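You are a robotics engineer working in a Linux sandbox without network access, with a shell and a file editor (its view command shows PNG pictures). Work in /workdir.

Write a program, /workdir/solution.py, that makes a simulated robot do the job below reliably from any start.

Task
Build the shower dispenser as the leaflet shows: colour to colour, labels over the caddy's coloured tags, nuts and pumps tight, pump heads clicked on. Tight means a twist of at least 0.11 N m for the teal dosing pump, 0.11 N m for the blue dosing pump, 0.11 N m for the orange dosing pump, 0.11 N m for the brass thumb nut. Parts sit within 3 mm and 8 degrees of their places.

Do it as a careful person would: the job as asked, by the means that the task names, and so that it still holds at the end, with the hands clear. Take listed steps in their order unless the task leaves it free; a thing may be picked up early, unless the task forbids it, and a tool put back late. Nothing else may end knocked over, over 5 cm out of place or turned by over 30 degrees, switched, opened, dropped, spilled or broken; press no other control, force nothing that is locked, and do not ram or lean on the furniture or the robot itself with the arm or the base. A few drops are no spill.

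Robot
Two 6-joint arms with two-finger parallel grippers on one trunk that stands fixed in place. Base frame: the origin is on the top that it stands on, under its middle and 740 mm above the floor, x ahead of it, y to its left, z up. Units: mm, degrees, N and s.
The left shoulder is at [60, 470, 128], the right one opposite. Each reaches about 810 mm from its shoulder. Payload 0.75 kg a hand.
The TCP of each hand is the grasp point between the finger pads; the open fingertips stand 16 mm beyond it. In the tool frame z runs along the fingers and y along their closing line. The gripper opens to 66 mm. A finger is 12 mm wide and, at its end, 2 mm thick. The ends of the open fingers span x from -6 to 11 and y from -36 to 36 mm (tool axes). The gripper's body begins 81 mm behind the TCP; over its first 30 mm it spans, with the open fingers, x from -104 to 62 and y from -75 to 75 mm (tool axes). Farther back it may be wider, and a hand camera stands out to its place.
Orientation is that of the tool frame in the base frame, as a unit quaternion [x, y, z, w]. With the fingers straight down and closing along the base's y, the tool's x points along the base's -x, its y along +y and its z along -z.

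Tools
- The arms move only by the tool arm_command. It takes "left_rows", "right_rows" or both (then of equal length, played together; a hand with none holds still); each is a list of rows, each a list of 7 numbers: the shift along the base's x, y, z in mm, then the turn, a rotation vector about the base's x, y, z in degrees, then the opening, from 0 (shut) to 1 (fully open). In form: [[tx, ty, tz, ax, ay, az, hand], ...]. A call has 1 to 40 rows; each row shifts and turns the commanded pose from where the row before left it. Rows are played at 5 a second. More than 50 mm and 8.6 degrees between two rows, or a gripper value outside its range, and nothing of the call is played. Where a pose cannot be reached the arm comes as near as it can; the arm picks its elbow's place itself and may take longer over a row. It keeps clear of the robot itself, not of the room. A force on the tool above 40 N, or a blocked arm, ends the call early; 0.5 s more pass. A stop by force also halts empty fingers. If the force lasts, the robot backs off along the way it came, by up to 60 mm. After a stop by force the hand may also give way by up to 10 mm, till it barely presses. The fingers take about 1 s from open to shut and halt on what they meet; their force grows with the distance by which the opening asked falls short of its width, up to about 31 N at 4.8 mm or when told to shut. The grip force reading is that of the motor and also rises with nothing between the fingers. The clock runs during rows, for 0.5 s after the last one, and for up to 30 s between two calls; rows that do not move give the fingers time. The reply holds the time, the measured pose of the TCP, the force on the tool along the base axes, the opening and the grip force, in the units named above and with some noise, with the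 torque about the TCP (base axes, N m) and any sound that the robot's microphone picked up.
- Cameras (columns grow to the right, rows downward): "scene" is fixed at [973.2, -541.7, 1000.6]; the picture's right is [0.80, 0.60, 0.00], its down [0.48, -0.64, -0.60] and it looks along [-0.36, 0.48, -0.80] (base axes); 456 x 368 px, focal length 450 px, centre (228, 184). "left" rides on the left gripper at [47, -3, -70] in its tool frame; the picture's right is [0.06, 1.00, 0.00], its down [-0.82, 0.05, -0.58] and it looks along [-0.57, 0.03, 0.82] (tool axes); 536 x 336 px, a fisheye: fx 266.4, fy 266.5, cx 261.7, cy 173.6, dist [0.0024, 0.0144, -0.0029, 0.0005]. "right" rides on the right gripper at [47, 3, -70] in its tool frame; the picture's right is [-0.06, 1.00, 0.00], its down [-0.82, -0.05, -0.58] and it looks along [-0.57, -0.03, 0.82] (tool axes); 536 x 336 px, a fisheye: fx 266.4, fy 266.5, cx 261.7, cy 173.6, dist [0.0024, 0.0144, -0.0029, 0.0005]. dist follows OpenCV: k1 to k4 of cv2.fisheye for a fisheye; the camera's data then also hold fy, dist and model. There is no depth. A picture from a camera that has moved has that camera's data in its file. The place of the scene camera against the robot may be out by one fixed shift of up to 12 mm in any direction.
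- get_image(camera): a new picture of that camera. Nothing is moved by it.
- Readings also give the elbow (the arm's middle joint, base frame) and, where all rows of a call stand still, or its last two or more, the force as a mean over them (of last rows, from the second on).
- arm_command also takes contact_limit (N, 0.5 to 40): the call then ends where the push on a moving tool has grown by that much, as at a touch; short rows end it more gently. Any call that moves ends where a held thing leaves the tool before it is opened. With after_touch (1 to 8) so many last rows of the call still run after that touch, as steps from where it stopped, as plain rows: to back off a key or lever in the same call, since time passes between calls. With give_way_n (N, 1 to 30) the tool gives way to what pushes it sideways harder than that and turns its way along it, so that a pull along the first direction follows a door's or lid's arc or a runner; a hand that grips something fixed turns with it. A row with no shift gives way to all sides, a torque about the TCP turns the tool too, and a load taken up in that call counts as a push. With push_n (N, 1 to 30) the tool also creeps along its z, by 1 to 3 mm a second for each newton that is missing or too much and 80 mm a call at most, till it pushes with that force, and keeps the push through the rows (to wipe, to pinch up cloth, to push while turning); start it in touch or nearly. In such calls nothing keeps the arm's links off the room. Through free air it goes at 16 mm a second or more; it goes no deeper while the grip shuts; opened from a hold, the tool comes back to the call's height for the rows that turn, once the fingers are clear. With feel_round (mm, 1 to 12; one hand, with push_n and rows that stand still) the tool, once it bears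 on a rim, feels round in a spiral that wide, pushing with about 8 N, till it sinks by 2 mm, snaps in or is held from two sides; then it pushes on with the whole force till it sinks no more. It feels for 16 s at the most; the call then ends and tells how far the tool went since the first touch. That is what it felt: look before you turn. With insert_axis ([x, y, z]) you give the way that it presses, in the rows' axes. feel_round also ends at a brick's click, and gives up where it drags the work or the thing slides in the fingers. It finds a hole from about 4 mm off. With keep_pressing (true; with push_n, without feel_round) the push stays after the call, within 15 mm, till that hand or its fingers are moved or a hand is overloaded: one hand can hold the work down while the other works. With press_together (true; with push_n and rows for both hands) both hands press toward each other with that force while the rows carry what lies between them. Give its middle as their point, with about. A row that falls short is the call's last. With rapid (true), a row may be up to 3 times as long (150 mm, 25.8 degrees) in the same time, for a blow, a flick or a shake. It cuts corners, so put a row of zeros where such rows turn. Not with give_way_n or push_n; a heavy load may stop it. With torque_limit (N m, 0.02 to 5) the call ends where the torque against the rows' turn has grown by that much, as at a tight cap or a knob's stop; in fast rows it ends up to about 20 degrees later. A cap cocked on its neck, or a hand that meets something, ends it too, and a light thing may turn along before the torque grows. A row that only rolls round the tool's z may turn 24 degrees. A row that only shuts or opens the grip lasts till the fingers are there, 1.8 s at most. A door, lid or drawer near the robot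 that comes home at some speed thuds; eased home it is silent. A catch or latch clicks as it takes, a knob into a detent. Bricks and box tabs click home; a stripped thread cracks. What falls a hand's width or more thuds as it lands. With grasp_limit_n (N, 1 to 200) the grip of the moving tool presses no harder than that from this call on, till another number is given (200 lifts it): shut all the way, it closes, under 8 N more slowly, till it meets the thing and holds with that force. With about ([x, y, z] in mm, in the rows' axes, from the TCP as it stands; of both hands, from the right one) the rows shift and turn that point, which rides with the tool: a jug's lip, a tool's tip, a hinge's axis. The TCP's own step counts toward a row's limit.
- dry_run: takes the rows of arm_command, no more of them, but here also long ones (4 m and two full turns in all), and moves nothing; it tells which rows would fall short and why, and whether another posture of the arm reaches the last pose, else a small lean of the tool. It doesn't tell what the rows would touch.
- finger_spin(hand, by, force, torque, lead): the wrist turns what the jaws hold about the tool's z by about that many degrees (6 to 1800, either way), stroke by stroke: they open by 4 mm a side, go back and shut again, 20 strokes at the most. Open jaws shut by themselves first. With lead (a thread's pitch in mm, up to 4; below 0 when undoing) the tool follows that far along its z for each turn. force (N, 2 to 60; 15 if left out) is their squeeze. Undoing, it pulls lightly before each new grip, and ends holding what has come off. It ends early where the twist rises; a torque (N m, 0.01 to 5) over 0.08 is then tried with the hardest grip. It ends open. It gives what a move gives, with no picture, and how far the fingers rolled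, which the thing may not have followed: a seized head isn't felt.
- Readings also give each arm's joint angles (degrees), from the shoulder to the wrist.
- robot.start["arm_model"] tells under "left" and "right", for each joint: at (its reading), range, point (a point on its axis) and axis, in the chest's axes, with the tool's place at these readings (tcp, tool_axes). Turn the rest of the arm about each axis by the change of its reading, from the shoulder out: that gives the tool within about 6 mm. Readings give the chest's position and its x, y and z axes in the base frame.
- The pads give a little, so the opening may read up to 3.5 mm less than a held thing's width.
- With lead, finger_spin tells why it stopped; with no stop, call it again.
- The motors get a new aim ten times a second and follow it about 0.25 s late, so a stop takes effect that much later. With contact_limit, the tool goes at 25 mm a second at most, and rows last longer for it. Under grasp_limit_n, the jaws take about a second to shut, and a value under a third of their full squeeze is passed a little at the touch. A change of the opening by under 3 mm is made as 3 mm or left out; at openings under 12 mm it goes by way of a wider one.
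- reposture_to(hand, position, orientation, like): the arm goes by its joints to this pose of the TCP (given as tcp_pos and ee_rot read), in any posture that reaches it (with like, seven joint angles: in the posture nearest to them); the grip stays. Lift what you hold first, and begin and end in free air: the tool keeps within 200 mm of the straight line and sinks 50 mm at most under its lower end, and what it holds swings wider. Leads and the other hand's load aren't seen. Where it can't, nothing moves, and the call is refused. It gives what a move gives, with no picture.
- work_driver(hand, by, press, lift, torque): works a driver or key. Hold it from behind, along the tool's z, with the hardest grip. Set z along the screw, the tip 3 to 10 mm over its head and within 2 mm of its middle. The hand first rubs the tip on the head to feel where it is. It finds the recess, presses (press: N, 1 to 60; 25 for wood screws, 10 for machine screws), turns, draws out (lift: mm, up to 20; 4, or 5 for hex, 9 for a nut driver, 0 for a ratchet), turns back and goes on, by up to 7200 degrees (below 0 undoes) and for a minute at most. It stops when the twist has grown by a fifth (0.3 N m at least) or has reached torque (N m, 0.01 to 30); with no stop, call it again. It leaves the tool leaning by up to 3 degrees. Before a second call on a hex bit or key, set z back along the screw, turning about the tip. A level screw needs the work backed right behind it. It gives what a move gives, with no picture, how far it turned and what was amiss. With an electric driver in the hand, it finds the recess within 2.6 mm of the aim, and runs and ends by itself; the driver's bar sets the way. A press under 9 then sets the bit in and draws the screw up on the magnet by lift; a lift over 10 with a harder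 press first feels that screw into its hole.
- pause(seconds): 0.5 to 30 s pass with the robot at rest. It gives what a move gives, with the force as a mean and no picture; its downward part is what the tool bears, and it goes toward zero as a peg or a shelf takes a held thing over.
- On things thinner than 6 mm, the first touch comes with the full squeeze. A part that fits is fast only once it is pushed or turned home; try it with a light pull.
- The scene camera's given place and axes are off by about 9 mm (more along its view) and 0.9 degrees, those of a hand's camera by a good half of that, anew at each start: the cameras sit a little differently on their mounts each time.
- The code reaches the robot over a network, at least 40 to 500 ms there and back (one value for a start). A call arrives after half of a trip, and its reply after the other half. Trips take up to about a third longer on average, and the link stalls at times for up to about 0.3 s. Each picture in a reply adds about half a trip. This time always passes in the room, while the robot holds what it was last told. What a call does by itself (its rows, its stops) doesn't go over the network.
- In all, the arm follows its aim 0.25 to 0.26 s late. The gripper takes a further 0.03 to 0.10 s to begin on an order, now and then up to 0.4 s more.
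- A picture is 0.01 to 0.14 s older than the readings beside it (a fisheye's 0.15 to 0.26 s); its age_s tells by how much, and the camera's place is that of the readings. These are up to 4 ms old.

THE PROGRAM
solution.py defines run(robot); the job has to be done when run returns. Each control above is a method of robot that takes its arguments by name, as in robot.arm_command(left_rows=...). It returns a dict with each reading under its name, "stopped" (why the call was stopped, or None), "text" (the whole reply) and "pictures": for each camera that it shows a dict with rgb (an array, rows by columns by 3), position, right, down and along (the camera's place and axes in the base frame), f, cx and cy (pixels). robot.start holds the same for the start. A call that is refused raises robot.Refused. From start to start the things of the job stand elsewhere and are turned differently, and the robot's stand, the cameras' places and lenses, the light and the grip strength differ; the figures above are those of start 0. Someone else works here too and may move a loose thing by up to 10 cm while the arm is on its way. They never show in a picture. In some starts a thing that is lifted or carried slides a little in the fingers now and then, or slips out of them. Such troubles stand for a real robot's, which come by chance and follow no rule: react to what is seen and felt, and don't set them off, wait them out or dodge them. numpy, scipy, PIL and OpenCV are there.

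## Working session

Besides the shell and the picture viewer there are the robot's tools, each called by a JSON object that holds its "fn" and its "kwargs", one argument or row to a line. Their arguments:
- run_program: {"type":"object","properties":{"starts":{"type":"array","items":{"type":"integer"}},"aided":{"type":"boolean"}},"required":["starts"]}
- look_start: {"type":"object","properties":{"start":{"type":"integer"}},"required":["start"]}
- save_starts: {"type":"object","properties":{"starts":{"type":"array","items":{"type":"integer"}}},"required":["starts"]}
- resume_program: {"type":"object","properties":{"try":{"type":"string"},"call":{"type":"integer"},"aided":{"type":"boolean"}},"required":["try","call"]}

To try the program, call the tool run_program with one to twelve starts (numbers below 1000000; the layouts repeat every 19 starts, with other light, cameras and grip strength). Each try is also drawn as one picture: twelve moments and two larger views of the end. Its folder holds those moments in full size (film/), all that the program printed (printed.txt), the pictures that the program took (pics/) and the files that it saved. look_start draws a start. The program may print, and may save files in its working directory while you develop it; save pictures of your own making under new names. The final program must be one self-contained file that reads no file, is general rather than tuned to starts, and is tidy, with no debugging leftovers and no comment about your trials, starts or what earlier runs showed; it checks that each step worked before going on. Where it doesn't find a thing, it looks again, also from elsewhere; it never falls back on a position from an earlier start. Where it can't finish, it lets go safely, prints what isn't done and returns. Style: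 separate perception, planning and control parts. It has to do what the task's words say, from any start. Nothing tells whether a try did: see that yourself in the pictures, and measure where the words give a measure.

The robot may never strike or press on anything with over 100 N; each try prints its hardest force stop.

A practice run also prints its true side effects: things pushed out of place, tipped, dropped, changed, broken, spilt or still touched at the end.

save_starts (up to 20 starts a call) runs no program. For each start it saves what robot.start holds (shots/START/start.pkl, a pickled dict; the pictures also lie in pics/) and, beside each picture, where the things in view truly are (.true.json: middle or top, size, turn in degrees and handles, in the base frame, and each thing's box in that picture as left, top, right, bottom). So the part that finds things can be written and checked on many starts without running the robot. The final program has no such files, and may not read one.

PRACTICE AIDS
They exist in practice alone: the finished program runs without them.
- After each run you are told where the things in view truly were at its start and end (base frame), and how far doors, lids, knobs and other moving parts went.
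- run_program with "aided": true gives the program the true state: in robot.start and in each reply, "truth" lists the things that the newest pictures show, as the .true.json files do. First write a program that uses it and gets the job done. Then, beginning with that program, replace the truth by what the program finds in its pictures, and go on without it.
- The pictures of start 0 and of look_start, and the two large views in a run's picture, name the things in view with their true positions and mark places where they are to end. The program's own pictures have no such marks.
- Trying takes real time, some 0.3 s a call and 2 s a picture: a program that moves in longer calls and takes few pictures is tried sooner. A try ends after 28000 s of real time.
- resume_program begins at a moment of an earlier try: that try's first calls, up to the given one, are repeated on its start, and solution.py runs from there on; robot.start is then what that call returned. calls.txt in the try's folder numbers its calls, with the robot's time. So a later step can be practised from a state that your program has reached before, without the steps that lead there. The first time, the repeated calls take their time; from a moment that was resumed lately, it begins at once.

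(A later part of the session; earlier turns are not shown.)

```bash
cd /workdir/dev; cat eyes.py plan.py
```

```text
from calib import *
# ======================================================================================
# Perception: finding things
# ======================================================================================

CELL = 4.0
TABLE = np.stack(np.meshgrid(np.arange(200, 800, CELL), np.arange(-720, 720, CELL), indexing="ij"), -1)


def in_the_way(view, others, point, radius):
    """Those of the placed shapes that may hide something within radius of the point, in the camera's frame."""
    back = inv(view.camera)
    ray, near = apply(back, point), []
    for shape, T in others:
        middle = apply(back @ T, shape.middle)
        if length(middle - ray * np.clip(middle @ ray / (ray @ ray), 0, 1)) < shape.radius + radius:
            near.append((shape, back @ T))
    return near


def in_plain_sight(view, points, others):
    seen = view.sees(view.pixels_of(points))
    local = apply(inv(view.camera), points)
    for shape, T in in_the_way(view, others, points.mean(0), np.ptp(points, axis=0).max()):
        seen &= ~shape.hides(inv(T)[:3, 3], apply(inv(T), local))
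    return seen


def best_views(views, point, radius, others, count):
    """The views that show most of what lies round a point, and show it largest."""
    points = point + radius * np.array([(0, 0, 0), X, -X, Y, -Y, 0.5 * Z])
    worth = [in_plain_sight(v, points, others).mean() ** 2 * v.focal[0] / (length(v.camera[:3, 3] - point) + 150)
             for v in views]
    return [views[k] for k in np.argsort(worth)[::-1][:count] if worth[k] > 0]


def search(views, shape, poses, shifts, step, others):
    """The best of the poses, each moved by each shift, with its agreement with the pictures (up to 1)."""
    total, count = np.zeros((2, len(poses), len(shifts)))
    for view in views:
        back = inv(view.camera)
        hiding = in_the_way(view, others, apply(poses[0], shape.middle), shape.radius)
        for k, T in enumerate(poses):
            t, c = match_shifts(view, shape, back @ T, shifts @ back[:3, :3].T, step, hiding)
            total[k] += t
            count[k] += c
    scores = total / (count + 0.25)
    k, j = np.unravel_index(scores.argmax(), scores.shape)
    return shifted(poses[k], shifts[j]), scores[k, j]


def level_shifts(reach, step):
    return np.array([(a, b, 0) for a in grid(reach, step) for b in grid(reach, step)])


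def turn_step(shape, step):
    return math.degrees(1.5 * step / shape.radius)


def turned(T, yaw, pivot):
    """A pose turned about the upright through a point of its own."""
    return pose(rz(yaw) @ T[:3, :3], apply(T, pivot)) @ pose(p=-pivot)


def narrow(views, shape, T, reach, turn, others):
    """Searches round a pose on the level, in ever finer steps."""
    step = max(reach / 6, 1.5)
    while True:
        poses = [turned(T, yaw, shape.middle) for yaw in grid(turn, turn_step(shape, step))]
        T, score = search(views, shape, poses, level_shifts(reach, step), step, others)
        if step <= 2.5:
            return T, score
        reach, turn, step = 1.2 * step, min(turn, turn_step(shape, step)), step / 2.5


def sightings(views, shape, T, sigma, slack, others, good=0.45):
    """Fits the shape, which is within slack of the pose T, to each picture that shows enough of it."""
    found = []
    for view in views:
        middle = apply(T, shape.middle)
        spread = np.clip(slack * view.focal[0] / length(view.camera[:3, 3] - middle), 1.5, 7)
        seen = sight(view, shape, inv(view.camera) @ T, sigma, spread, in_the_way(view, others, middle, shape.radius))
        if seen and seen.quality > good and seen.count >= 20:
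            found.append(seen)
    return found


def rest_sigma(kind, T):
    """How far a resting thing's pose may be from a guess, as a twist in its own frame."""
    if not upright(T) or kind is BAR:
        return np.r_[np.abs(T[:3, :3].T) @ (5, 5, 2), (3, 1, 3) if kind is BAR else (6, 6, 1)]
    return np.array([5, 5, 0.7, 0.3, 0.3, 6 if kind.period else 0.1])


def open_table(view, others, height):
    """Where over the table, at that height, none of the placed shapes stands in the camera's way."""
    mask, eye = np.ones(TABLE.shape[:2], np.uint8), view.camera[:3, 3]
    for corners in (apply(T, outline) for shape, T in others for outline in shape.outlines):
        if corners[:, 2].max() > height + 10:
            rays = np.c_[corners[:, :2], corners[:, 2].clip(height, eye[2] - 20)] - eye
            shadow = eye[:2] + rays[:, :2] * (height - eye[2]) / rays[:, 2:]
            cells = np.round((shadow - TABLE[0, 0]) / CELL).astype(np.int32)
            cv2.fillConvexPoly(mask, cv2.convexHull(cells[:, ::-1].copy()), 0)
    return mask


def spots(views, thing, others):
    """Places on the table that stand out in a part's colour, the most striking first."""
    points = np.dstack([TABLE, np.full(TABLE.shape[:2], thing.kind.rests[0].height + 2.0)]).astype(np.float32)
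    size, total, count = thing.kind.bulk / 6, 0.0, 0.0
    for view in views:
        local = apply(inv(view.camera), points).astype(np.float32)
        pixels = view.project(local)
        seen = view.sees(pixels).astype(np.float32)
        level = seen * sample(view.painted(thing.paint, 1.0), pixels)
        near, wide = (cv2.GaussianBlur(level, (0, 0), s) / (cv2.GaussianBlur(seen, (0, 0), s) + 0.01)
                      for s in (size, 4 * size))
        weight = seen * np.minimum(view.focal[0] / np.linalg.norm(local, axis=2), 1) ** 2
        weight *= open_table(view, others, points[0, 0, 2])
        total, count = total + weight * np.sqrt(np.maximum(near - wide, 0)), count + weight
    score = cv2.GaussianBlur((total / (count + 0.1)).astype(np.float32), (0, 0), 1)
    peaks = np.argwhere((score == cv2.dilate(score, np.ones((9, 9)))) & (score > 0.15))
    return [points[i, j].astype(float) for i, j in sorted(peaks, key=lambda p: -score[tuple(p)])]


def face_picture(view, T, middle, width, height, others):
    """An upright patch that faces the -y of the pose T, as a view shows it: its colours, where it is in plain sight,
    and the view's pixels to the millimetre across it."""
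    points = apply(T, np.stack(np.meshgrid(grid(width / 2, 1.5), [0], grid(height / 2, 1.5)), -1)[0] + middle)
    ray = view.camera[:3, 3] - apply(T, middle)
    facing = -unit(ray) @ T[:3, 1]
    seen = np.zeros(points.shape[:2], bool)
    if facing > 0.15:
        seen = in_plain_sight(view, points.reshape(-1, 3), others).reshape(seen.shape)
    return sample(view.rgb, view.pixels_of(points)), seen, facing * view.focal[0] / length(ray)


def print_evidence(colours, seen, resolution):
    """How strongly a face's picture shows print (above 0) or a plain surface (below 0)."""
    mask = cv2.erode(seen.astype(np.uint8), np.ones((5, 5), np.uint8)).astype(np.float32)
    if mask.mean() < 0.4:
        return 0.0
    fine, coarse = (cv2.GaussianBlur(np.log(colours + 12) * mask[..., None], (0, 0), s)
                    / (cv2.GaussianBlur(mask, (0, 0), s)[..., None] + 1e-6) for s in (1, 4))
    detail = np.percentile(np.abs(fine - coarse)[mask > 0].max(1), 70)
    return float(np.clip(3 * math.log(detail / 0.055 + 1e-6), -2, 2)) * min(1.0, resolution / 0.3)


class Eyes:
    """Takes pictures, keeps the models of arms and cameras true, and tells the world where things are."""

    def __init__(self, robot, world, arms):
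        self.robot, self.world, self.arms = robot, world, arms
        self.scene = SceneModel()
        self.groups = []

    def view(self, picture, arm=None):
        view = View(picture)
        view.model = arm.model if arm else self.scene
        if arm:
            view.joints = (arm.q + joints_near(arm.side, view.given @ inv(arm.model.given_mount), arm.q)) / 2
            view.weight, view.opening = weight_torques(arm.side, view.joints), arm.width
        else:
            view.doubt = (2.0, 0.1)
        self.place(view)
        return view

    def take(self, arm=None):
        time.sleep(0.2)
        name = arm.side if arm else "scene"
        return self.view(self.robot.get_image(camera=name)["pictures"][name], arm)

    def place(self, view):
        """Sets a view's camera by its model, and blanks out the hand's own fingers."""
        view.camera = view.model.camera(view)
        if view.model is not self.scene:
            view.fingers = finger_shape(round(view.opening, 1))
            view.blank(apply(inv(view.model.mount()), np.array(view.fingers.outlines)))

    def recalibrate(self, views):
        poses = calibrate([arm.model for arm in self.arms] + [self.scene], self.groups)
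        self.groups = [(T, sigma, seen) for T, (_, sigma, seen) in zip(poses, self.groups)]
        for view in views:
            self.place(view)
        return poses

    def learn_fingers(self, views):
        """Finds where each hand's camera sits against its fingers."""
        shifts = np.array(list(itertools.product(grid(12, 2), grid(12, 2), grid(15, 3))))
        for arm in self.arms:
            found, guess = [], inv(arm.model.mount())
            for view in (v.unblanked() for v in views if v.model is arm.model and len(found) < 4):
                scores = match_shifts(view, view.fingers, guess, shifts @ guess[:3, :3].T, 2)[0]
                start = guess @ pose(p=shifts[scores.argmax()])
                seen = sight(view, view.fingers, guess, (8, 8, 12, 0.5, 0.5, 0.8), 5, start=start)
                found += [seen] if seen and seen.quality > 0.7 else []
            self.groups.append((None, np.ones(6), found))
        self.recalibrate(views)

    def learn_arms(self, views):
        """Calibrates arms and cameras on pictures of the caddy, which stands on the table."""
        caddy, found = self.world.caddy, {}
        self.groups.append(None)
        for reach, view in itertools.product((45, 8), views):
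            if best_views([view], caddy.heart(), 60, [], 1):
                T, _ = narrow([view], caddy.shape, caddy.T, reach, reach / 4.5, [])
                seen = sightings([view], caddy.shape, T, (8, 8, 12, 4, 4, 4), 8 if reach > 10 else 3, [], 0.55)
                if seen and seen[0].count > 80:
                    found[id(view)] = seen[0]
                    self.groups[-1] = (caddy.T, np.array([30, 30, 0.1, 0.02, 0.02, 5]), list(found.values()))
                    caddy.T = levelled(self.recalibrate(views)[-1])
        if not found:
            self.groups.pop()
        return {arm.side: sum(s.view.model is arm.model and s.misfit < 6 for s in found.values()) for arm in self.arms}

    def learn_from_parts(self, views):
        """Carries the calibration on over the table, with the things that were found there."""
        found = [t for t in self.world.things(self.world.caddy, self.world.leaflet) if t.seen]
        self.groups += [(t.T, rest_sigma(t.kind, t.T) * (3, 3, 1, 1, 1, 1) if upright(t.T) else rest_sigma(t.kind, t.T), t.seen)
                        for t in found]
        for thing, T in zip([self.world.caddy] + found, self.recalibrate(views)[-len(found) - 1:]):
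            thing.T = T

    def fit(self, thing, T, views, slack=3.0):
        """Fits a loose thing near the pose T: its pose, the sightings, and how well the pictures bear it out."""
        others, sigma = self.world.placed(thing), rest_sigma(thing.kind, T)
        views = best_views(views, apply(T, thing.kind.heart), thing.kind.bulk, others, 5)
        guess, seen = T, []
        for width in (slack, 1.0):
            seen = sightings(views, thing.shape, T, sigma, width, others)
            T = fuse(guess, sigma, seen)
        proof = search(views[:3], thing.shape, [T], np.zeros((1, 3)), 1.5, others)[1] if seen else 0.0
        return T, seen, proof

    def leads(self, thing, views, seeds, reach):
        """The best fit of a loose thing round each promising seed, in any way that it can lie."""
        kind, others = thing.kind, self.world.placed(thing)
        step, rough, fits = min(reach / 2.6, 0.25 * kind.bulk + 2.5, 14), [], []
        for seed in seeds:
            near = best_views(views, np.r_[seed[:2], kind.rests[0].height], max(reach / 2, kind.bulk), others, 3)
            for rest in kind.rests if near else ():
                headings = np.linspace(0, rest.period, 1 + int(rest.period / turn_step(thing.shape, step)), endpoint=False)
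                poses = [self.world.resting(kind, rest, seed, heading) for heading in headings]
                T, score = search(near, thing.shape, poses, level_shifts(reach, step), step, others)
                rough.append((score * rest.odds, T, near, rest))
        rough.sort(key=lambda lead: -lead[0])
        for _, T, near, rest in (lead for lead in rough[:7] if lead[0] > 0.5 * rough[0][0]):
            T, _ = narrow(near, thing.shape, T, 1.2 * step, turn_step(thing.shape, step), others)
            T, seen, proof = self.fit(thing, T, views)
            fits.append((proof * rest.odds, T, seen))
        return fits

    def find(self, things, views, seeds=None, reach=None):
        """Searches the pictures for loose things, round the seeds or wherever their colours show, and gives each
        place to the thing that fits it best. Things that are not found are left without a pose."""
        fits = []
        for thing in things:
            thing.T, thing.proof = None, 0.0
        for thing in things:
            starts = seeds
            if seeds is None:
                starts = spots(views, thing, self.world.placed())
                starts = [p for p in starts if not self.world.taken(p, 0.4 * thing.kind.bulk)][:7]
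            fits += [(*fit, thing) for fit in self.leads(thing, views, starts, reach or 0.9 * thing.kind.bulk)]
        for proof, T, seen, thing in sorted(fits, key=lambda fit: -fit[0]):
            heart = apply(T, thing.kind.heart)
            if thing.T is None and proof > 0.2 and not (thing.kind in PART_KINDS and self.world.taken(heart, 0.4 * thing.kind.bulk)):
                thing.T, thing.seen, thing.proof = T, seen, proof

    def read_tags(self, views):
        """Turns the caddy's frame so that the tags are on its -y, and notes each colour's socket, if they show."""
        world, options = self.world, []
        for T in (world.caddy.T, world.caddy.T @ pose(rz(180))):
            levels = []
            for x in SOCKETS:
                faces = [face_picture(view, T, TAG + x * X, 34, 8, world.placed(world.caddy)) for view in views]
                colours = np.concatenate([colours[seen] for colours, seen, _ in faces])
                weights = np.concatenate([np.full(seen.sum(), resolution ** 2) for _, seen, resolution in faces])
                levels.append({c: paintness(c, colours) @ weights / (weights.sum() + 5) for c in COLOURS})
            options += [([level[c] for level, c in zip(levels, order)], T, order) for order in itertools.permutations(COLOURS)]
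        options.sort(key=lambda option: -sum(option[0]))
        levels, T, order = options[0]
        if min(levels) > 0.12 and sum(levels) - sum(options[1][0]) > 0.3:
            world.caddy.T, world.socket = T, dict(zip(order, SOCKETS))

    def read_label(self, bottle, views):
        """Turns a bottle's frame so that its label is on its -y. Returns the poses of the faces that are in doubt."""
        faces, others = [bottle.T @ pose(rz(90 * k)) for k in range(4)], self.world.placed(bottle)
        evidence = np.array([sum(print_evidence(*face_picture(view, T, LABEL, 26, 72, others)) for view in views)
                             for T in faces])
        order = np.argsort(-evidence)
        bottle.T = faces[order[0]]
        doubtful = [faces[k] for k in order if evidence[k] > evidence[order[0]] - 1.6]
        return doubtful if len(doubtful) > 1 else []

    def refit(self, thing, shape, guess, sigma, views, reach, turn):
        """The pose of a shape that has moved by no more than reach and turn from a guess; None if it does not show."""
        others = self.world.placed(thing, *(self.world.fitted() if thing is self.world.caddy else ()))
        T, _ = narrow(views, shape, guess, reach, turn, others)
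        seen = []
        for slack in (2.5, 1.0):
            seen = sightings(views, shape, T, sigma, slack, others)
            T = fuse(guess, sigma, seen)
        self.proof = search(views, shape, [T], np.zeros((1, 3)), 1.5, others)[1] if seen else 0.0
        return T if self.proof > 0.25 else None

    def check(self, thing, views, reach=8.0):
        """Whether a thing is still where it was thought to be; its pose is set to what these views show."""
        sigma = rest_sigma(thing.kind, thing.T)
        turn = math.degrees(reach / thing.shape.radius) if thing.kind.period or not upright(thing.T) else 0
        T = self.refit(thing, thing.shape, thing.T, sigma, views, reach, turn)
        if T is not None:
            thing.T = T
        return T is not None

    def check_fitted(self, part, views):
        """Whether a part is still upright near its place on the caddy; its pose is set to what these views show."""
        T = self.refit(part, part.shape, part.T, (3, 3, 1.5, 0.3, 0.3, 4 if part.kind.period else 0.1), views, 6, 0)
        if T is not None:
            part.T = pose(rz(azimuth(T[:, 0])), T[:3, 3])
        return T is not None

    def check_caddy(self, views):
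        """Follows the caddy, with all that is fitted to it, in case it has been shifted."""
        world = self.world
        for reach in (8, 45):
            T = self.refit(world.caddy, world.assembly(), levelled(world.caddy.T), (reach, reach, 0.7, 0.2, 0.2, reach / 2),
                           views, reach, reach / 3)
            if T is not None:
                world.put_caddy(T)
                return True
        return False

    def check_load(self, arm, view):
        """Whether the hand's camera sees its load; arm.grip is set to how the load lies in the fingers."""
        part, tool, bare = arm.load, inv(arm.model.mount()), view.unblanked()
        fingers, pads = [(view.fingers, tool)], pose(p=(PAD_MIDDLE, 0, 5))
        sigma = spread_about(inv(arm.grip) @ pads, (4, 0.5, 4, 1, 6, 1.5))
        for reach, swing in ((4.5, 6), (15, 36)):
            shifts = np.array([(a, 0, b) for a in grid(reach, 1.5) for b in grid(reach, 1.5)]) @ tool[:3, :3].T
            poses = [tool @ pads @ pose(ry(a)) @ inv(pads) @ arm.grip for a in grid(swing, turn_step(part.shape, 2))]
            matches = [match_shifts(bare, part.shape, T, shifts, 1.5, fingers) for T in poses]
            scores = np.array([total / (count + 0.1) for total, count in matches])
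            k, j = np.unravel_index(scores.argmax(), scores.shape)
            seen = sight(bare, part.shape, tool @ arm.grip, sigma, 5, fingers, shifted(poses[k], shifts[j]))
            self.proof = scores.max(), seen and seen.quality
            if seen and seen.quality > 0.55 and scores.max() > 0.25:
                arm.grip = inv(tool) @ seen.fitted
                part.T = arm.tool() @ arm.grip
                return True
        return False
from eyes import *
# ======================================================================================
# Planning: postures, routes and viewpoints
# ======================================================================================

NEVER = math.inf


def reach_cost(arm, T):
    """For a tool pose, or a stack of them: a cost for coming near the ends of the joints' ranges, the stretched arm
    or the straight wrist."""
    q = arm.model.rough_joints(T)
    low, high = np.array([-150, -90, 42, -65, 30, -145]), np.array([150, 62, 155, 65, 105, 145])
    strain = np.maximum(np.maximum(low - q, q - high), 0) @ (1, 1, 0.7, 0.2, 0.6, 0.4)
    return np.where(within_limits(q, 5), strain, NEVER)[()]


def ranked(options, surcharge, count=1000):
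    """The best few of some (cost, option) pairs, as (cost, detail), once surcharge(option), which is dear to work
    out, has added its (cost, detail) to them."""
    best = []
    for cost, option in sorted(options, key=lambda pair: pair[0]):
        if cost >= (best[-1][0] if len(best) == count else NEVER):
            break
        extra, detail = surcharge(option)
        if cost + extra < NEVER:
            best = sorted(best + [(cost + extra, detail)], key=lambda pair: pair[0])[:count]
    return best


def cheapest(options, surcharge):
    return (ranked(options, surcharge, 1) or [(NEVER, None)])[0]


def rises(arm, q):
    """Ways up from a posture, as (cost, waypoints). Where the arm runs out of reach, it leans the tool outward or
    draws it in."""
    T, ways = arm.model.tool(q), [(0, [q])]
    outward = unit((T[:3, 3] - SHOULDER[arm.side]) * (1, 1, 0))
    for give in (np.r_[0, 0, 0, 3 * np.cross(outward, Z)], np.r_[-10 * outward, 0, 0, 0]):
        way, given = [q], 0
        for height in range(30, 241, 30):
            for given in range(given, 16):
                higher = arm.model.rough_joints(stepped(shifted(T, height * Z), given * give))
                if within_limits(higher, 2) and higher[2] > min(q[2], 32) - 3:
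                    break
            if not within_limits(higher) or np.abs(higher - way[-1]).max() > 40:
                break
            way = way + [higher]
            if height in (30, 60, 120, 180, 240) and (given or give[3:].any()):
                ways.append((height + 4 * given, way))
    return ways + [(100 + 9 * angle, [q, q - angle * np.eye(6)[1]]) for angle in (13, 24, 36) if q[1] - angle > -85]


def route(arm, room, goal):
    """Joint waypoints that take the arm, with its load, clear of the room to the goal."""
    def measure(q):
        T = arm.model.tool(q)
        load = room.gap(moved(T @ arm.grip, shape_spheres(arm.load.shape))) if arm.load else room.FAR
        return min(room.arm_gap(arm.side, q, T, max(arm.width, arm.opening)), load), T[:3, 3]

    ends = [measure(arm.q), measure(goal)]

    @functools.lru_cache(None)
    def shortfall(a, b):
        worst = 0.0
        for q in np.linspace(a, b, 2 + int((np.abs(np.subtract(a, b)) / (2, 2, 3, 5, 4, 8)).max())):
            gap, place = measure(q)
            worst = max(worst, min([18] + [g - 1 + 0.15 * length(place - p) for g, p in ends]) - gap)
            if worst > 10:
                return NEVER
        return worst

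    def danger(way):
        worst = 0.0
        for a, b in zip(way, way[1:]):
            worst = max(worst, shortfall(tuple(a), tuple(b)) if worst < NEVER else worst)
        return 60 * worst, way[1:]

    ups, downs = rises(arm, arm.q), rises(arm, goal)
    _, way = cheapest([(c + d, up + down[::-1]) for c, up in ups for d, down in downs], danger)
    if way is None:
        raise Setback(f"no clear way for the {arm.side} arm")
    return way


def looking_at(arm, target, distance, outward, sideways, roll, aside=0.0):
    """The tool's pose, with these leans (away from the shoulder, and across) and this roll, in which the camera
    sees a target just over the fingertips, or that many degrees to the side."""
    R = rz(azimuth(target - SHOULDER[arm.side])) @ ry(-outward) @ rx(sideways) @ ry(180) @ rz(roll)
    return pose(R, target - R @ apply(arm.model.mount(), distance * unit(ry(aside) @ (0, -0.27, 1))))


def best_stand(arm, room, options):
    """The best of some (cost, tool pose) pairs that is clear of the room, as (cost, joint angles)."""
    def crowding(T):
        q = arm.model.rough_joints(T)
        return (0 if room.arm_gap(arm.side, q, T, FULL_OPENING) > 20 else NEVER), q

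    return cheapest([(cost + 0.3 * reach_cost(arm, T), T) for cost, T in options], crowding)


def viewpoint(arm, room, target, distance, outward, sideways, roll):
    """Joint angles from which the camera sees a target as nearly as may be in the wanted way; None if there are none."""
    return best_stand(arm, room, [(abs(more) + farther / 3, looking_at(arm, target, distance + farther, outward + more, sideways, roll))
                                  for more in (0, 8, 16, 24, 34, 45, -10, -20) for farther in (0, 40, 90)])[1]


def vantage(arms, world, subject, target, direction, distance):
    """An arm and joint angles from which its camera has a free sight of a target on the subject, from about this
    direction. None if there are none."""
    room, others, best = Room(world.placed()), world.placed(subject), (NEVER, None, None)
    near = [(shape, inv(T)) for shape, T in others if length(apply(T, shape.middle) - target) < shape.radius + distance]
    points = target + 12 * np.array([X, -X, Y, -Y, Z])
    for arm in arms:
        options = []
        for posture in itertools.product((-15, 0, 15, 30, 50), range(-40, 41, 20), range(-150, 151, 30), (-35, 0, 35)):
            T = looking_at(arm, target, distance, *posture)
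            eye = apply(T, arm.model.mount()[:3, 3])
            off = angle_between(eye - target, direction)
            if off < 50 and reach_cost(arm, T) < NEVER:
                hidden = sum(shape.hides(apply(back, eye), apply(back, points)).sum() for shape, back in near)
                options.append((off + 0.1 * abs(posture[3]) + 12 * hidden, T))
        best = min(best, (*best_stand(arm, room, options), arm), key=lambda option: option[0])
    return None if best[0] == NEVER else (best[2], best[1])


def lookout(arm, world, view, hover, points):
    """A tool pose near the hover from which the camera, past fingers and load, sees most of what lies round these
    points of the caddy."""
    whole, room = world.assembly(), Room(world.placed(arm.load))
    load = [(arm.load.shape, inv(arm.model.mount()) @ arm.grip)]
    worth = sum(np.exp(-np.linalg.norm(whole.points - point, axis=1) / 25) + 0.03 for point in points)

    def crowding(T):
        gap = min(room.hand_gap(T, arm.width), room.gap(moved(T @ arm.grip, shape_spheres(arm.load.shape))))
        return (0 if gap > 7 else NEVER), T

    options = []
    for far, heading, up in itertools.product((20, 40, 60), range(0, 360, 30), (0, 25, 50)):
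        T = shifted(hover, far * rz(heading) @ X + up * Z)
        if reach_cost(arm, T) < NEVER:
            index = visible_edges(view, whole, inv(T @ arm.model.mount()) @ world.caddy.T, load)[0]
            options.append((math.hypot(far, up) / 50 + reach_cost(arm, T) / 40 - math.log(worth[index].sum() + 0.01), T))
    return cheapest(options, crowding)[1]
```

```bash
cd /workdir/dev; cat grasp.py control.py
```

```text
from plan import *
# ======================================================================================
# Planning: grasps and places
# ======================================================================================

STAND_OFF, SET_DOWN_RISE = 55.0, 25.0

# The tool's pose in the part's frame, and the part's width there.
Grasp = collections.namedtuple("Grasp", "G width")
# Who takes a part and how, the opening to come with, and the shifts that draw it clear.
Hold = collections.namedtuple("Hold", "arm grasp opening way_out")


def backed(T, distance):
    return T @ pose(p=-distance * Z)


def grasps(kind, T, floor):
    """(cost, grasp) for the ways in which the fingers can hold a part that lies at T."""
    for grip, lean in itertools.product(kind.grips, range(-150, 151, 10)):
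        for heading in grip.headings:
            G = pose(rz(heading) @ ry(180 + lean), grip.height * Z) @ pose(p=-PAD_MIDDLE * X)
            tilt, roll = angle_between((T @ G)[:3, 2], -Z), math.degrees(math.asin(min(abs((T @ G)[2, 1]), 1)))
            if tilt > 75 or roll > 35:
                continue
            back = 0.0
            for frame, lowest, opening in ((G, grip.lowest if abs(lean) <= 90 else -NEVER, grip.width),
                                           (T @ G, floor + 2.5, grip.width + 9)):
                fingers = moved(frame, finger_spheres(round(opening)))
                back = max(back, (lowest - (fingers[:, 2] - fingers[:, 3]).min()) / max(-frame[2, 2], 0.05))
            if back <= 11:
                cost = grip.cost + (tilt / 20) ** 2 + min(abs(lean) / 25, 3) ** 2 + (roll / 10) ** 2 + (back / 6) ** 3
                yield cost, Grasp(backed(G, back), grip.width)


def access(arm, room, T, width):
    """The cost of coming to a grasp, or leaving it, along the fingers, and the opening to do it with."""
    def tightness(opening):
        q = arm.model.rough_joints(T)
        if room.arm_gap(arm.side, q, T, opening) < 0.3:
            return NEVER, opening
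        gap = min(room.hand_gap(shifted(backed(T, back), 5 * Z), opening) for back in (0, 15, 35, STAND_OFF))
        return (NEVER if gap < 2 else 3 * max(0.0, min(6.5, (opening - width) / 2 - 1) - gap)), opening

    extra = 0.5 * reach_cost(arm, backed(T, STAND_OFF))
    return cheapest([(extra + cost, min(width + margin, FULL_OPENING)) for cost, margin in ((0, 16), (6, 9))], tightness)


def way_out(arm, room, T, grasp, shape):
    """The cost of drawing a grasped part clear of its surroundings till it can go straight up, and the shifts."""
    load = moved(inv(grasp.G), shape_spheres(shape))

    def gap(shift):
        return min(room.hand_gap(shifted(T, shift), grasp.width), room.gap(moved(shifted(T, shift), load)))

    def scraping(way):
        corners, start, gone = [np.zeros(3), *way, way[-1] + 100 * Z], gap(np.zeros(3)), 0.0
        for a, b in zip(corners, corners[1:]):
            count = 1 + int(length(b - a) / 12)
            for shift in np.linspace(a, b, count + 1)[1:]:
                gone += length(b - a) / count
                if gap(shift) < min(start + 0.15 * gone, 5) - 1:
                    return NEVER, way
        return 0.5 * max(reach_cost(arm, shifted(T, shift)) for shift in way), way

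    behind = azimuth(-T[:3, 2]) if T[2, 2] > -0.98 else azimuth(SHOULDER[arm.side] - T[:3, 3])
    ways = [(0, [22 * Z])] + [(4 + far / 15 + abs(turn) / 30 + 20 / up, [up * Z, up * Z + far * rz(behind + turn) @ X])
                              for far in (35, 70, 110) for turn in (0, -40, 40, -90, 90) for up in (22, 8)]
    return cheapest(ways, scraping)


def best_target(arm, world, part, grasp, targets, rise):
    """The cost of the best of some target poses for a part that is held like this and let down from that
    height, and that pose."""
    eye = inv(arm.model.mount()) @ inv(grasp.G)
    ahead = apply(eye, -rise * Z)
    blind = 5 * (abs(ahead[1]) > 0.55 * ahead[2])

    def crowding(T):
        room, tool = Room(world.placed(part) + [(part.shape, T)]), T @ grasp.G
        cost = access(arm, room, tool, grasp.width)[0]
        if cost < NEVER:
            room = Room(world.placed(part))
            gap = min(room.hand_gap(shifted(tool, up * Z), grasp.width) for up in np.linspace(10, rise, 4))
            cost += NEVER if gap < 3 else 2 * max(0.0, 10 - gap)
        return cost, T

    tools = np.array(targets) @ grasp.G
    return cheapest(zip(blind + reach_cost(arm, tools) + 0.5 * reach_cost(arm, pose(p=rise * Z) @ tools), targets), crowding)


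def holds(arms, world, part):
    """(cost, hold) for each way to take a part from where it lies, the best first."""
    around, with_part = Room(world.placed(part)), Room(world.placed())

    def taking(option):
        arm, grasp = option
        coming, opening = access(arm, with_part, part.T @ grasp.G, grasp.width)
        lifted = coming < NEVER and part is not world.caddy
        leaving, way = way_out(arm, around, part.T @ grasp.G, grasp, part.shape) if lifted else (0, [])
        return coming + leaving, Hold(arm, grasp, opening, way)

    return ranked([(cost + reach_cost(arm, part.T @ grasp.G), (arm, grasp))
                   for cost, grasp in grasps(part.kind, part.T, world.floor(part.heart())) for arm in arms], taking)


def plan_transfer(world, part, choices, targets, rise):
    """The best of some holds for taking a part to one of the targets, as (cost, (hold, target))."""
    def placing(hold):
        cost, target = best_target(hold.arm, world, part, hold.grasp, targets, rise)
        return cost, (hold, target)

    return cheapest(choices, placing)


def free_places(world, part, keep_out):
    """Poses in which a part can rest on the bare table, well clear of everything."""
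    room, spheres = Room(world.placed(part) + keep_out, -NEVER), shape_spheres(part.shape)
    poses = (world.resting(part.kind, part.kind.rests[0], (x, y), heading) for x in range(300, 601, 50)
             for y in range(-540, 541, 45) if room.gap(np.array([(x, y, 10, 25.0)])) > 20 for heading in range(0, 360, 30))
    return [T for T in poses if room.gap(moved(T, spheres)) > 20 and apply(T, spheres[:, :3])[:, 0].max() < 650]


def distinct(options, key):
    """Of some (cost, option) pairs, the cheapest for each value of key(option)."""
    return list({key(option): (cost, option) for cost, option in sorted(options, key=lambda pair: -pair[0])}.values())


def plan_staging(arms, world, part, choices, targets, rise, keep_out):
    """The best way to set a part down on the table, so that it can be taken on from there to one of the targets
    with another grasp, as (cost, (hold, resting pose))."""
    places = np.array(free_places(world, part, keep_out))

    def attitude(option):
        return option[0].side, option[1].width, *np.round(5 * (places[0] @ option[1].G)[2, :3])

    def placing(option):
        return best_target(option[0], world, part, option[1], targets, rise)[0], option

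    def least(options):
        return np.min([np.full(len(places), NEVER)] + [cost + reach_cost(o[0], places @ o[1].G) for cost, o in options], axis=0)

    def both_ways(k):
        room = Room(world.placed(part) + keep_out + [(part.shape, places[k])])
        onward = cheapest([(cost + reach_cost(arm, places[k] @ grasp.G), (arm, room, places[k] @ grasp.G, grasp.width))
                           for cost, (arm, grasp) in seconds], lambda option: access(*option))[0]
        cost, plan = plan_transfer(world, part, firsts, [places[k]], SET_DOWN_RISE) if onward < NEVER else (NEVER, None)
        return cost + onward - bound[k], plan

    options = [(cost, (arm, grasp)) for cost, grasp in grasps(part.kind, places[0], 0) for arm in arms]
    firsts = distinct(choices, attitude)
    seconds = distinct(ranked(options if part.kind.period else distinct(options, attitude), placing), attitude)
    bound = least(firsts) + least(seconds)
    far = np.linalg.norm(places[:, :2, 3] - part.T[:2, 3], axis=1)
    return cheapest(sorted(zip(bound + far / 60, range(len(places))))[:80], both_ways)


def alike(T, period):
    """The poses that serve as well as T."""
    return [T @ pose(rz(turn)) for turn in range(0, 360, period or 15)]


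def screwing_pose(point, heading):
    return pose(rz(heading) @ ry(180), point)


def screwing_cost(arm, point):
    """The cost of holding the tool straight down at a point, and a little over it."""
    heading = azimuth(point - SHOULDER[arm.side])
    return sum(reach_cost(arm, screwing_pose(point + up * Z, heading)) for up in (0, 18))


def footprint_gaps(T, things):
    """How far each thing is from the footprint of the caddy at T."""
    base = Shape(5)
    base.boxes = np.array([[0, 0, 0, 133, 39.5, 400, 0]])
    room = Room([(base, T)])
    return [room.distances(apply(t.T, t.shape.points)).min() for t in things]


def caddy_places(arms, world):
    """(cost, pose, parts in the way) for places of the caddy at which the arms reach straight down to every screw."""
    screws = [(x, 0, NECK_TOP + 8) for x in SOCKETS + STUDS]
    fixed = [t for t in [world.leaflet] + world.trays if t.T is not None]
    loose = [t for t in world.things(world.caddy, *fixed) if t.seat is None]
    here, yaw, places = world.caddy.T, azimuth(world.caddy.T[:, 0]), []
    parts_side = np.sign(np.mean([t.T[1, 3] for t in world.pumps + world.heads if t.T is not None]))
    square = 90 + 180 * round((yaw - 90) / 180)
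    for x, y, turn in itertools.product(range(330, 451, 8), range(-64, 65, 8), (0, -8, 8, -16, 16)):
        T = pose(rz(square + turn), (x, y, 0))
        cost = sum(min(screwing_cost(arm, apply(T, screw)) for arm in arms) for screw in screws)
        if cost < NEVER:
            gaps = footprint_gaps(T, fixed)
            cost += sum(NEVER if gap < 8 else max(0, 25 - gap) for gap in gaps)
        if cost < NEVER:
            way = [stepped(here, s * step_between(here, T)) for s in (0.33, 0.66)]
            on_the_way = np.min([footprint_gaps(P, fixed + loose) for P in way], axis=0)
            blocking = [t for t, passing, near in zip(loose, on_the_way[len(fixed):], footprint_gaps(T, loose))
                        if passing < 12 or near < 30]
            if on_the_way[:len(fixed)].min(initial=NEVER) > 6:
                cost += 12 * len(blocking) - 0.12 * parts_side * y + 0.15 * abs(square + turn - yaw)
                places.append((cost, T, blocking))
    return sorted(places, key=lambda place: place[0])
from grasp import *
# ======================================================================================
# Control
# ======================================================================================


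class Arm:
    """Moves one arm to true poses. A joint comes to rest short of its aim by its friction, and sags under weight,
    so the aim is led by that much; slack is where in its band of friction each joint stands now."""

    FRICTION = np.array([0.3, 0.7, 0.45, 0.08, 0.06, 0.24])
    SAG = np.array([0.0, 0.18, 0.15, 0.7, 0.9, 0.0])
    LEAST_STEP = np.array([0.25, 0.25, 0.4, 0.0, 0.0, 0.0])

    def __init__(self, robot, side):
        self.robot, self.side = robot, side
        self.model = ArmModel(side, inv(self.read(robot.start)) @ View(robot.start["pictures"][side]).given)
        self.slack, self.opening = np.zeros(6), FULL_OPENING
        self.load = self.grip = None

    def read(self, reply):
        side = self.side
        T = pose(Rotation.from_quat(reply[f"{side}_ee_rot"]).as_matrix(), reply[f"{side}_tcp_pos"])
        self.q = joints_near(side, T, np.delete(reply[f"{side}_joint angles"], 2))
        self.width, self.force = reply[f"{side}_gripper_width"], np.array(reply[f"{side}_force"])
        self.twist = -T[:3, 2] @ reply[f"{side}_wrist_torque"]
        return T

    def tool(self):
        return self.model.tool(self.q)

    def aim(self, q, slack):
        return fk(self.side, q - self.SAG * weight_torques(self.side, q) + slack)

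    def play(self, steps, most_turn=8.5, **options):
        """Plays steps of the commanded pose, and returns why they were stopped, if so."""
        rows = []
        for step in steps:
            pieces = math.ceil(max(length(step[:3]) / 49, length(step[3:]) / most_turn, 1))
            rows += [[*(step / pieces).tolist(), self.opening / FULL_OPENING]] * pieces
        for first in range(0, len(rows), 40):
            reply = self.robot.arm_command(**{f"{self.side}_rows": rows[first:first + 40]}, **options)
            self.read(reply)
            if reply["stopped"]:
                return reply["stopped"]
        return None

    def paced(self, way, pace):
        """Joint angles, row by row, along a way; no row is longer than pace, and the ends are eased."""
        dense = [self.q]
        for q in way:
            dense += list(np.linspace(dense[-1], q, 2 + int(np.abs(q - dense[-1]).max() / 3))[1:])
        steps = [step_between(fk(self.side, a), fk(self.side, b)) for a, b in zip(dense, dense[1:])]
        effort = np.cumsum([0] + [max(length(s[:3]) / pace, length(s[3:]) / min(pace, 7.5), 1e-6) for s in steps])
        marks = np.cumsum([1.0] if effort[-1] < 0.4 else [0.6] + [1.0] * int(effort[-1]) + [0.5, 0.2])
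        return np.array([np.interp(marks / marks[-1] * effort[-1], effort, joint) for joint in np.array(dense).T]).T

    def follow(self, way, pace=40.0, touch=None):
        """Goes through joint waypoints. With touch (N), it stops at such a push and tells whether it did."""
        aims, slack, last, run = [self.aim(self.q, self.slack)], self.slack, self.q, np.zeros(6)
        for k, q in enumerate(self.paced(way, pace)):
            move = q - last
            run = np.where(move * run < 0, 0, run) + move
            slack = np.where(np.abs(run) > 0.05 + 0.3 * self.LEAST_STEP, np.sign(run) * self.FRICTION, slack)
            aims += [self.aim(last, (self.slack + 3 * slack) / 4)] * (k == 0) + [self.aim(q, slack)]
            last = q
        steps = [step_between(a, b) for a, b in zip(aims, aims[1:])] + [np.zeros(6)]
        stopped = self.play(steps, **({"contact_limit": touch} if touch else {}))
        self.slack = np.clip(slack + last - self.q, np.where(run > 0.6, self.FRICTION - 0.1, -self.FRICTION),
                             np.where(run < -0.6, 0.1 - self.FRICTION, self.FRICTION))
        if stopped:
            self.slack = np.zeros(6)
            if not touch:
                raise Setback(f"the {self.side} arm was stopped: {stopped}")
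        return bool(stopped)

    def line(self, *poses, pace=15.0, touch=None):
        """Moves the tool along straight lines through true poses."""
        way, last = [], self.tool()
        for T in poses:
            step = step_between(last, T)
            count = 1 + int(max(length(step[:3]) / 12, length(step[3:]) / 4))
            way += [self.model.joints_for(stepped(last, step * (k + 1) / count)) for k in range(count)]
            last = T
        if any(q is None for q in way):
            raise Setback(f"the {self.side} arm cannot reach along that line")
        return self.follow(way, pace, touch)

    def shift(self, step, **options):
        return self.line(shifted(self.tool(), step), **options)

    def settle(self, T, point=(0, 0, 0), tolerance=0.7):
        """Brings a point of the tool over the place that it has in the pose T. The large joints cannot take very
        small steps, so the wrist makes up for those."""
        goal = self.model.joints_for(T)
        if goal is None:
            raise Setback(f"the {self.side} arm cannot reach that pose")
        for k in range(10):
            now = self.tool()
            miss, turn = apply(T, point) - apply(now, point), step_between(now, T)[3:]
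            steep = abs(miss[2]) > 2 or length(turn[:2]) > 1.5 or length(miss[:2]) > 4
            if not steep and max(length(miss[:2]), abs(turn[2])) < tolerance * (1 + 0.08 * k):
                break
            q = np.where(np.abs(goal - self.q) > self.LEAST_STEP, goal, self.q) if steep else self.q.copy()
            then = self.model.tool(q)
            left = np.r_[(apply(T, point) - apply(then, point))[:2], step_between(then, T)[5]]
            J = jacobian(self.side, q, point)[[0, 1, 5], 3:]
            q[3:] += (1.0 if steep else 0.7) * np.linalg.solve(J.T @ J + 0.03 * np.eye(3), J.T @ left)
            self.follow([q], 8.0)
        self.tries = k  #D

    def stir(self, depth, radius, swing, point=(0, 0, 0)):
        """Goes down while the wrist takes a point of the tool round in small circles and swings it to and fro."""
        goal = self.model.joints_for(shifted(self.tool(), -depth * Z))
        if goal is None:
            raise Setback(f"the {self.side} arm cannot reach that pose")
        J = jacobian(self.side, self.q, point)[[0, 1, 5], 3:]
        wrist = np.linalg.solve(J.T @ J + 0.03 * np.eye(3), J.T)
        slack = np.where(np.abs(goal - self.q) > 0.3 * self.LEAST_STEP + 0.05, np.sign(goal - self.q) * self.FRICTION, self.slack)
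        aims = [self.aim(self.q, self.slack)]
        for k in range(1, 39):
            size = min(1, k / 8, (38 - k) / 4)
            sway = size * np.array([radius * math.cos(0.5 * k), radius * math.sin(0.5 * k), swing * math.sin(1.1 * k)])
            aims.append(self.aim(self.q + (goal - self.q) * k / 38 + np.r_[0, 0, 0, wrist @ sway], slack))
        self.play([step_between(a, b) for a, b in zip(aims, aims[1:])] + [np.zeros(6)])
        self.slack = np.clip(slack + goal - self.q, -self.FRICTION, self.FRICTION)

    def set_fingers(self, opening, **options):
        self.opening = float(np.clip(opening, 0, FULL_OPENING))
        stopped = self.play([np.zeros(6)] * 2, **options)
        if stopped:
            self.slack = np.zeros(6)

    def roll(self, angle, pace=20.0, **options):
        """Turns the tool about its own axis, clockwise as seen from behind."""
        axis = self.aim(self.q, self.slack)[:3, 2]
        return self.play([np.r_[0, 0, 0, angle * axis], np.zeros(6)], pace, **options)
```

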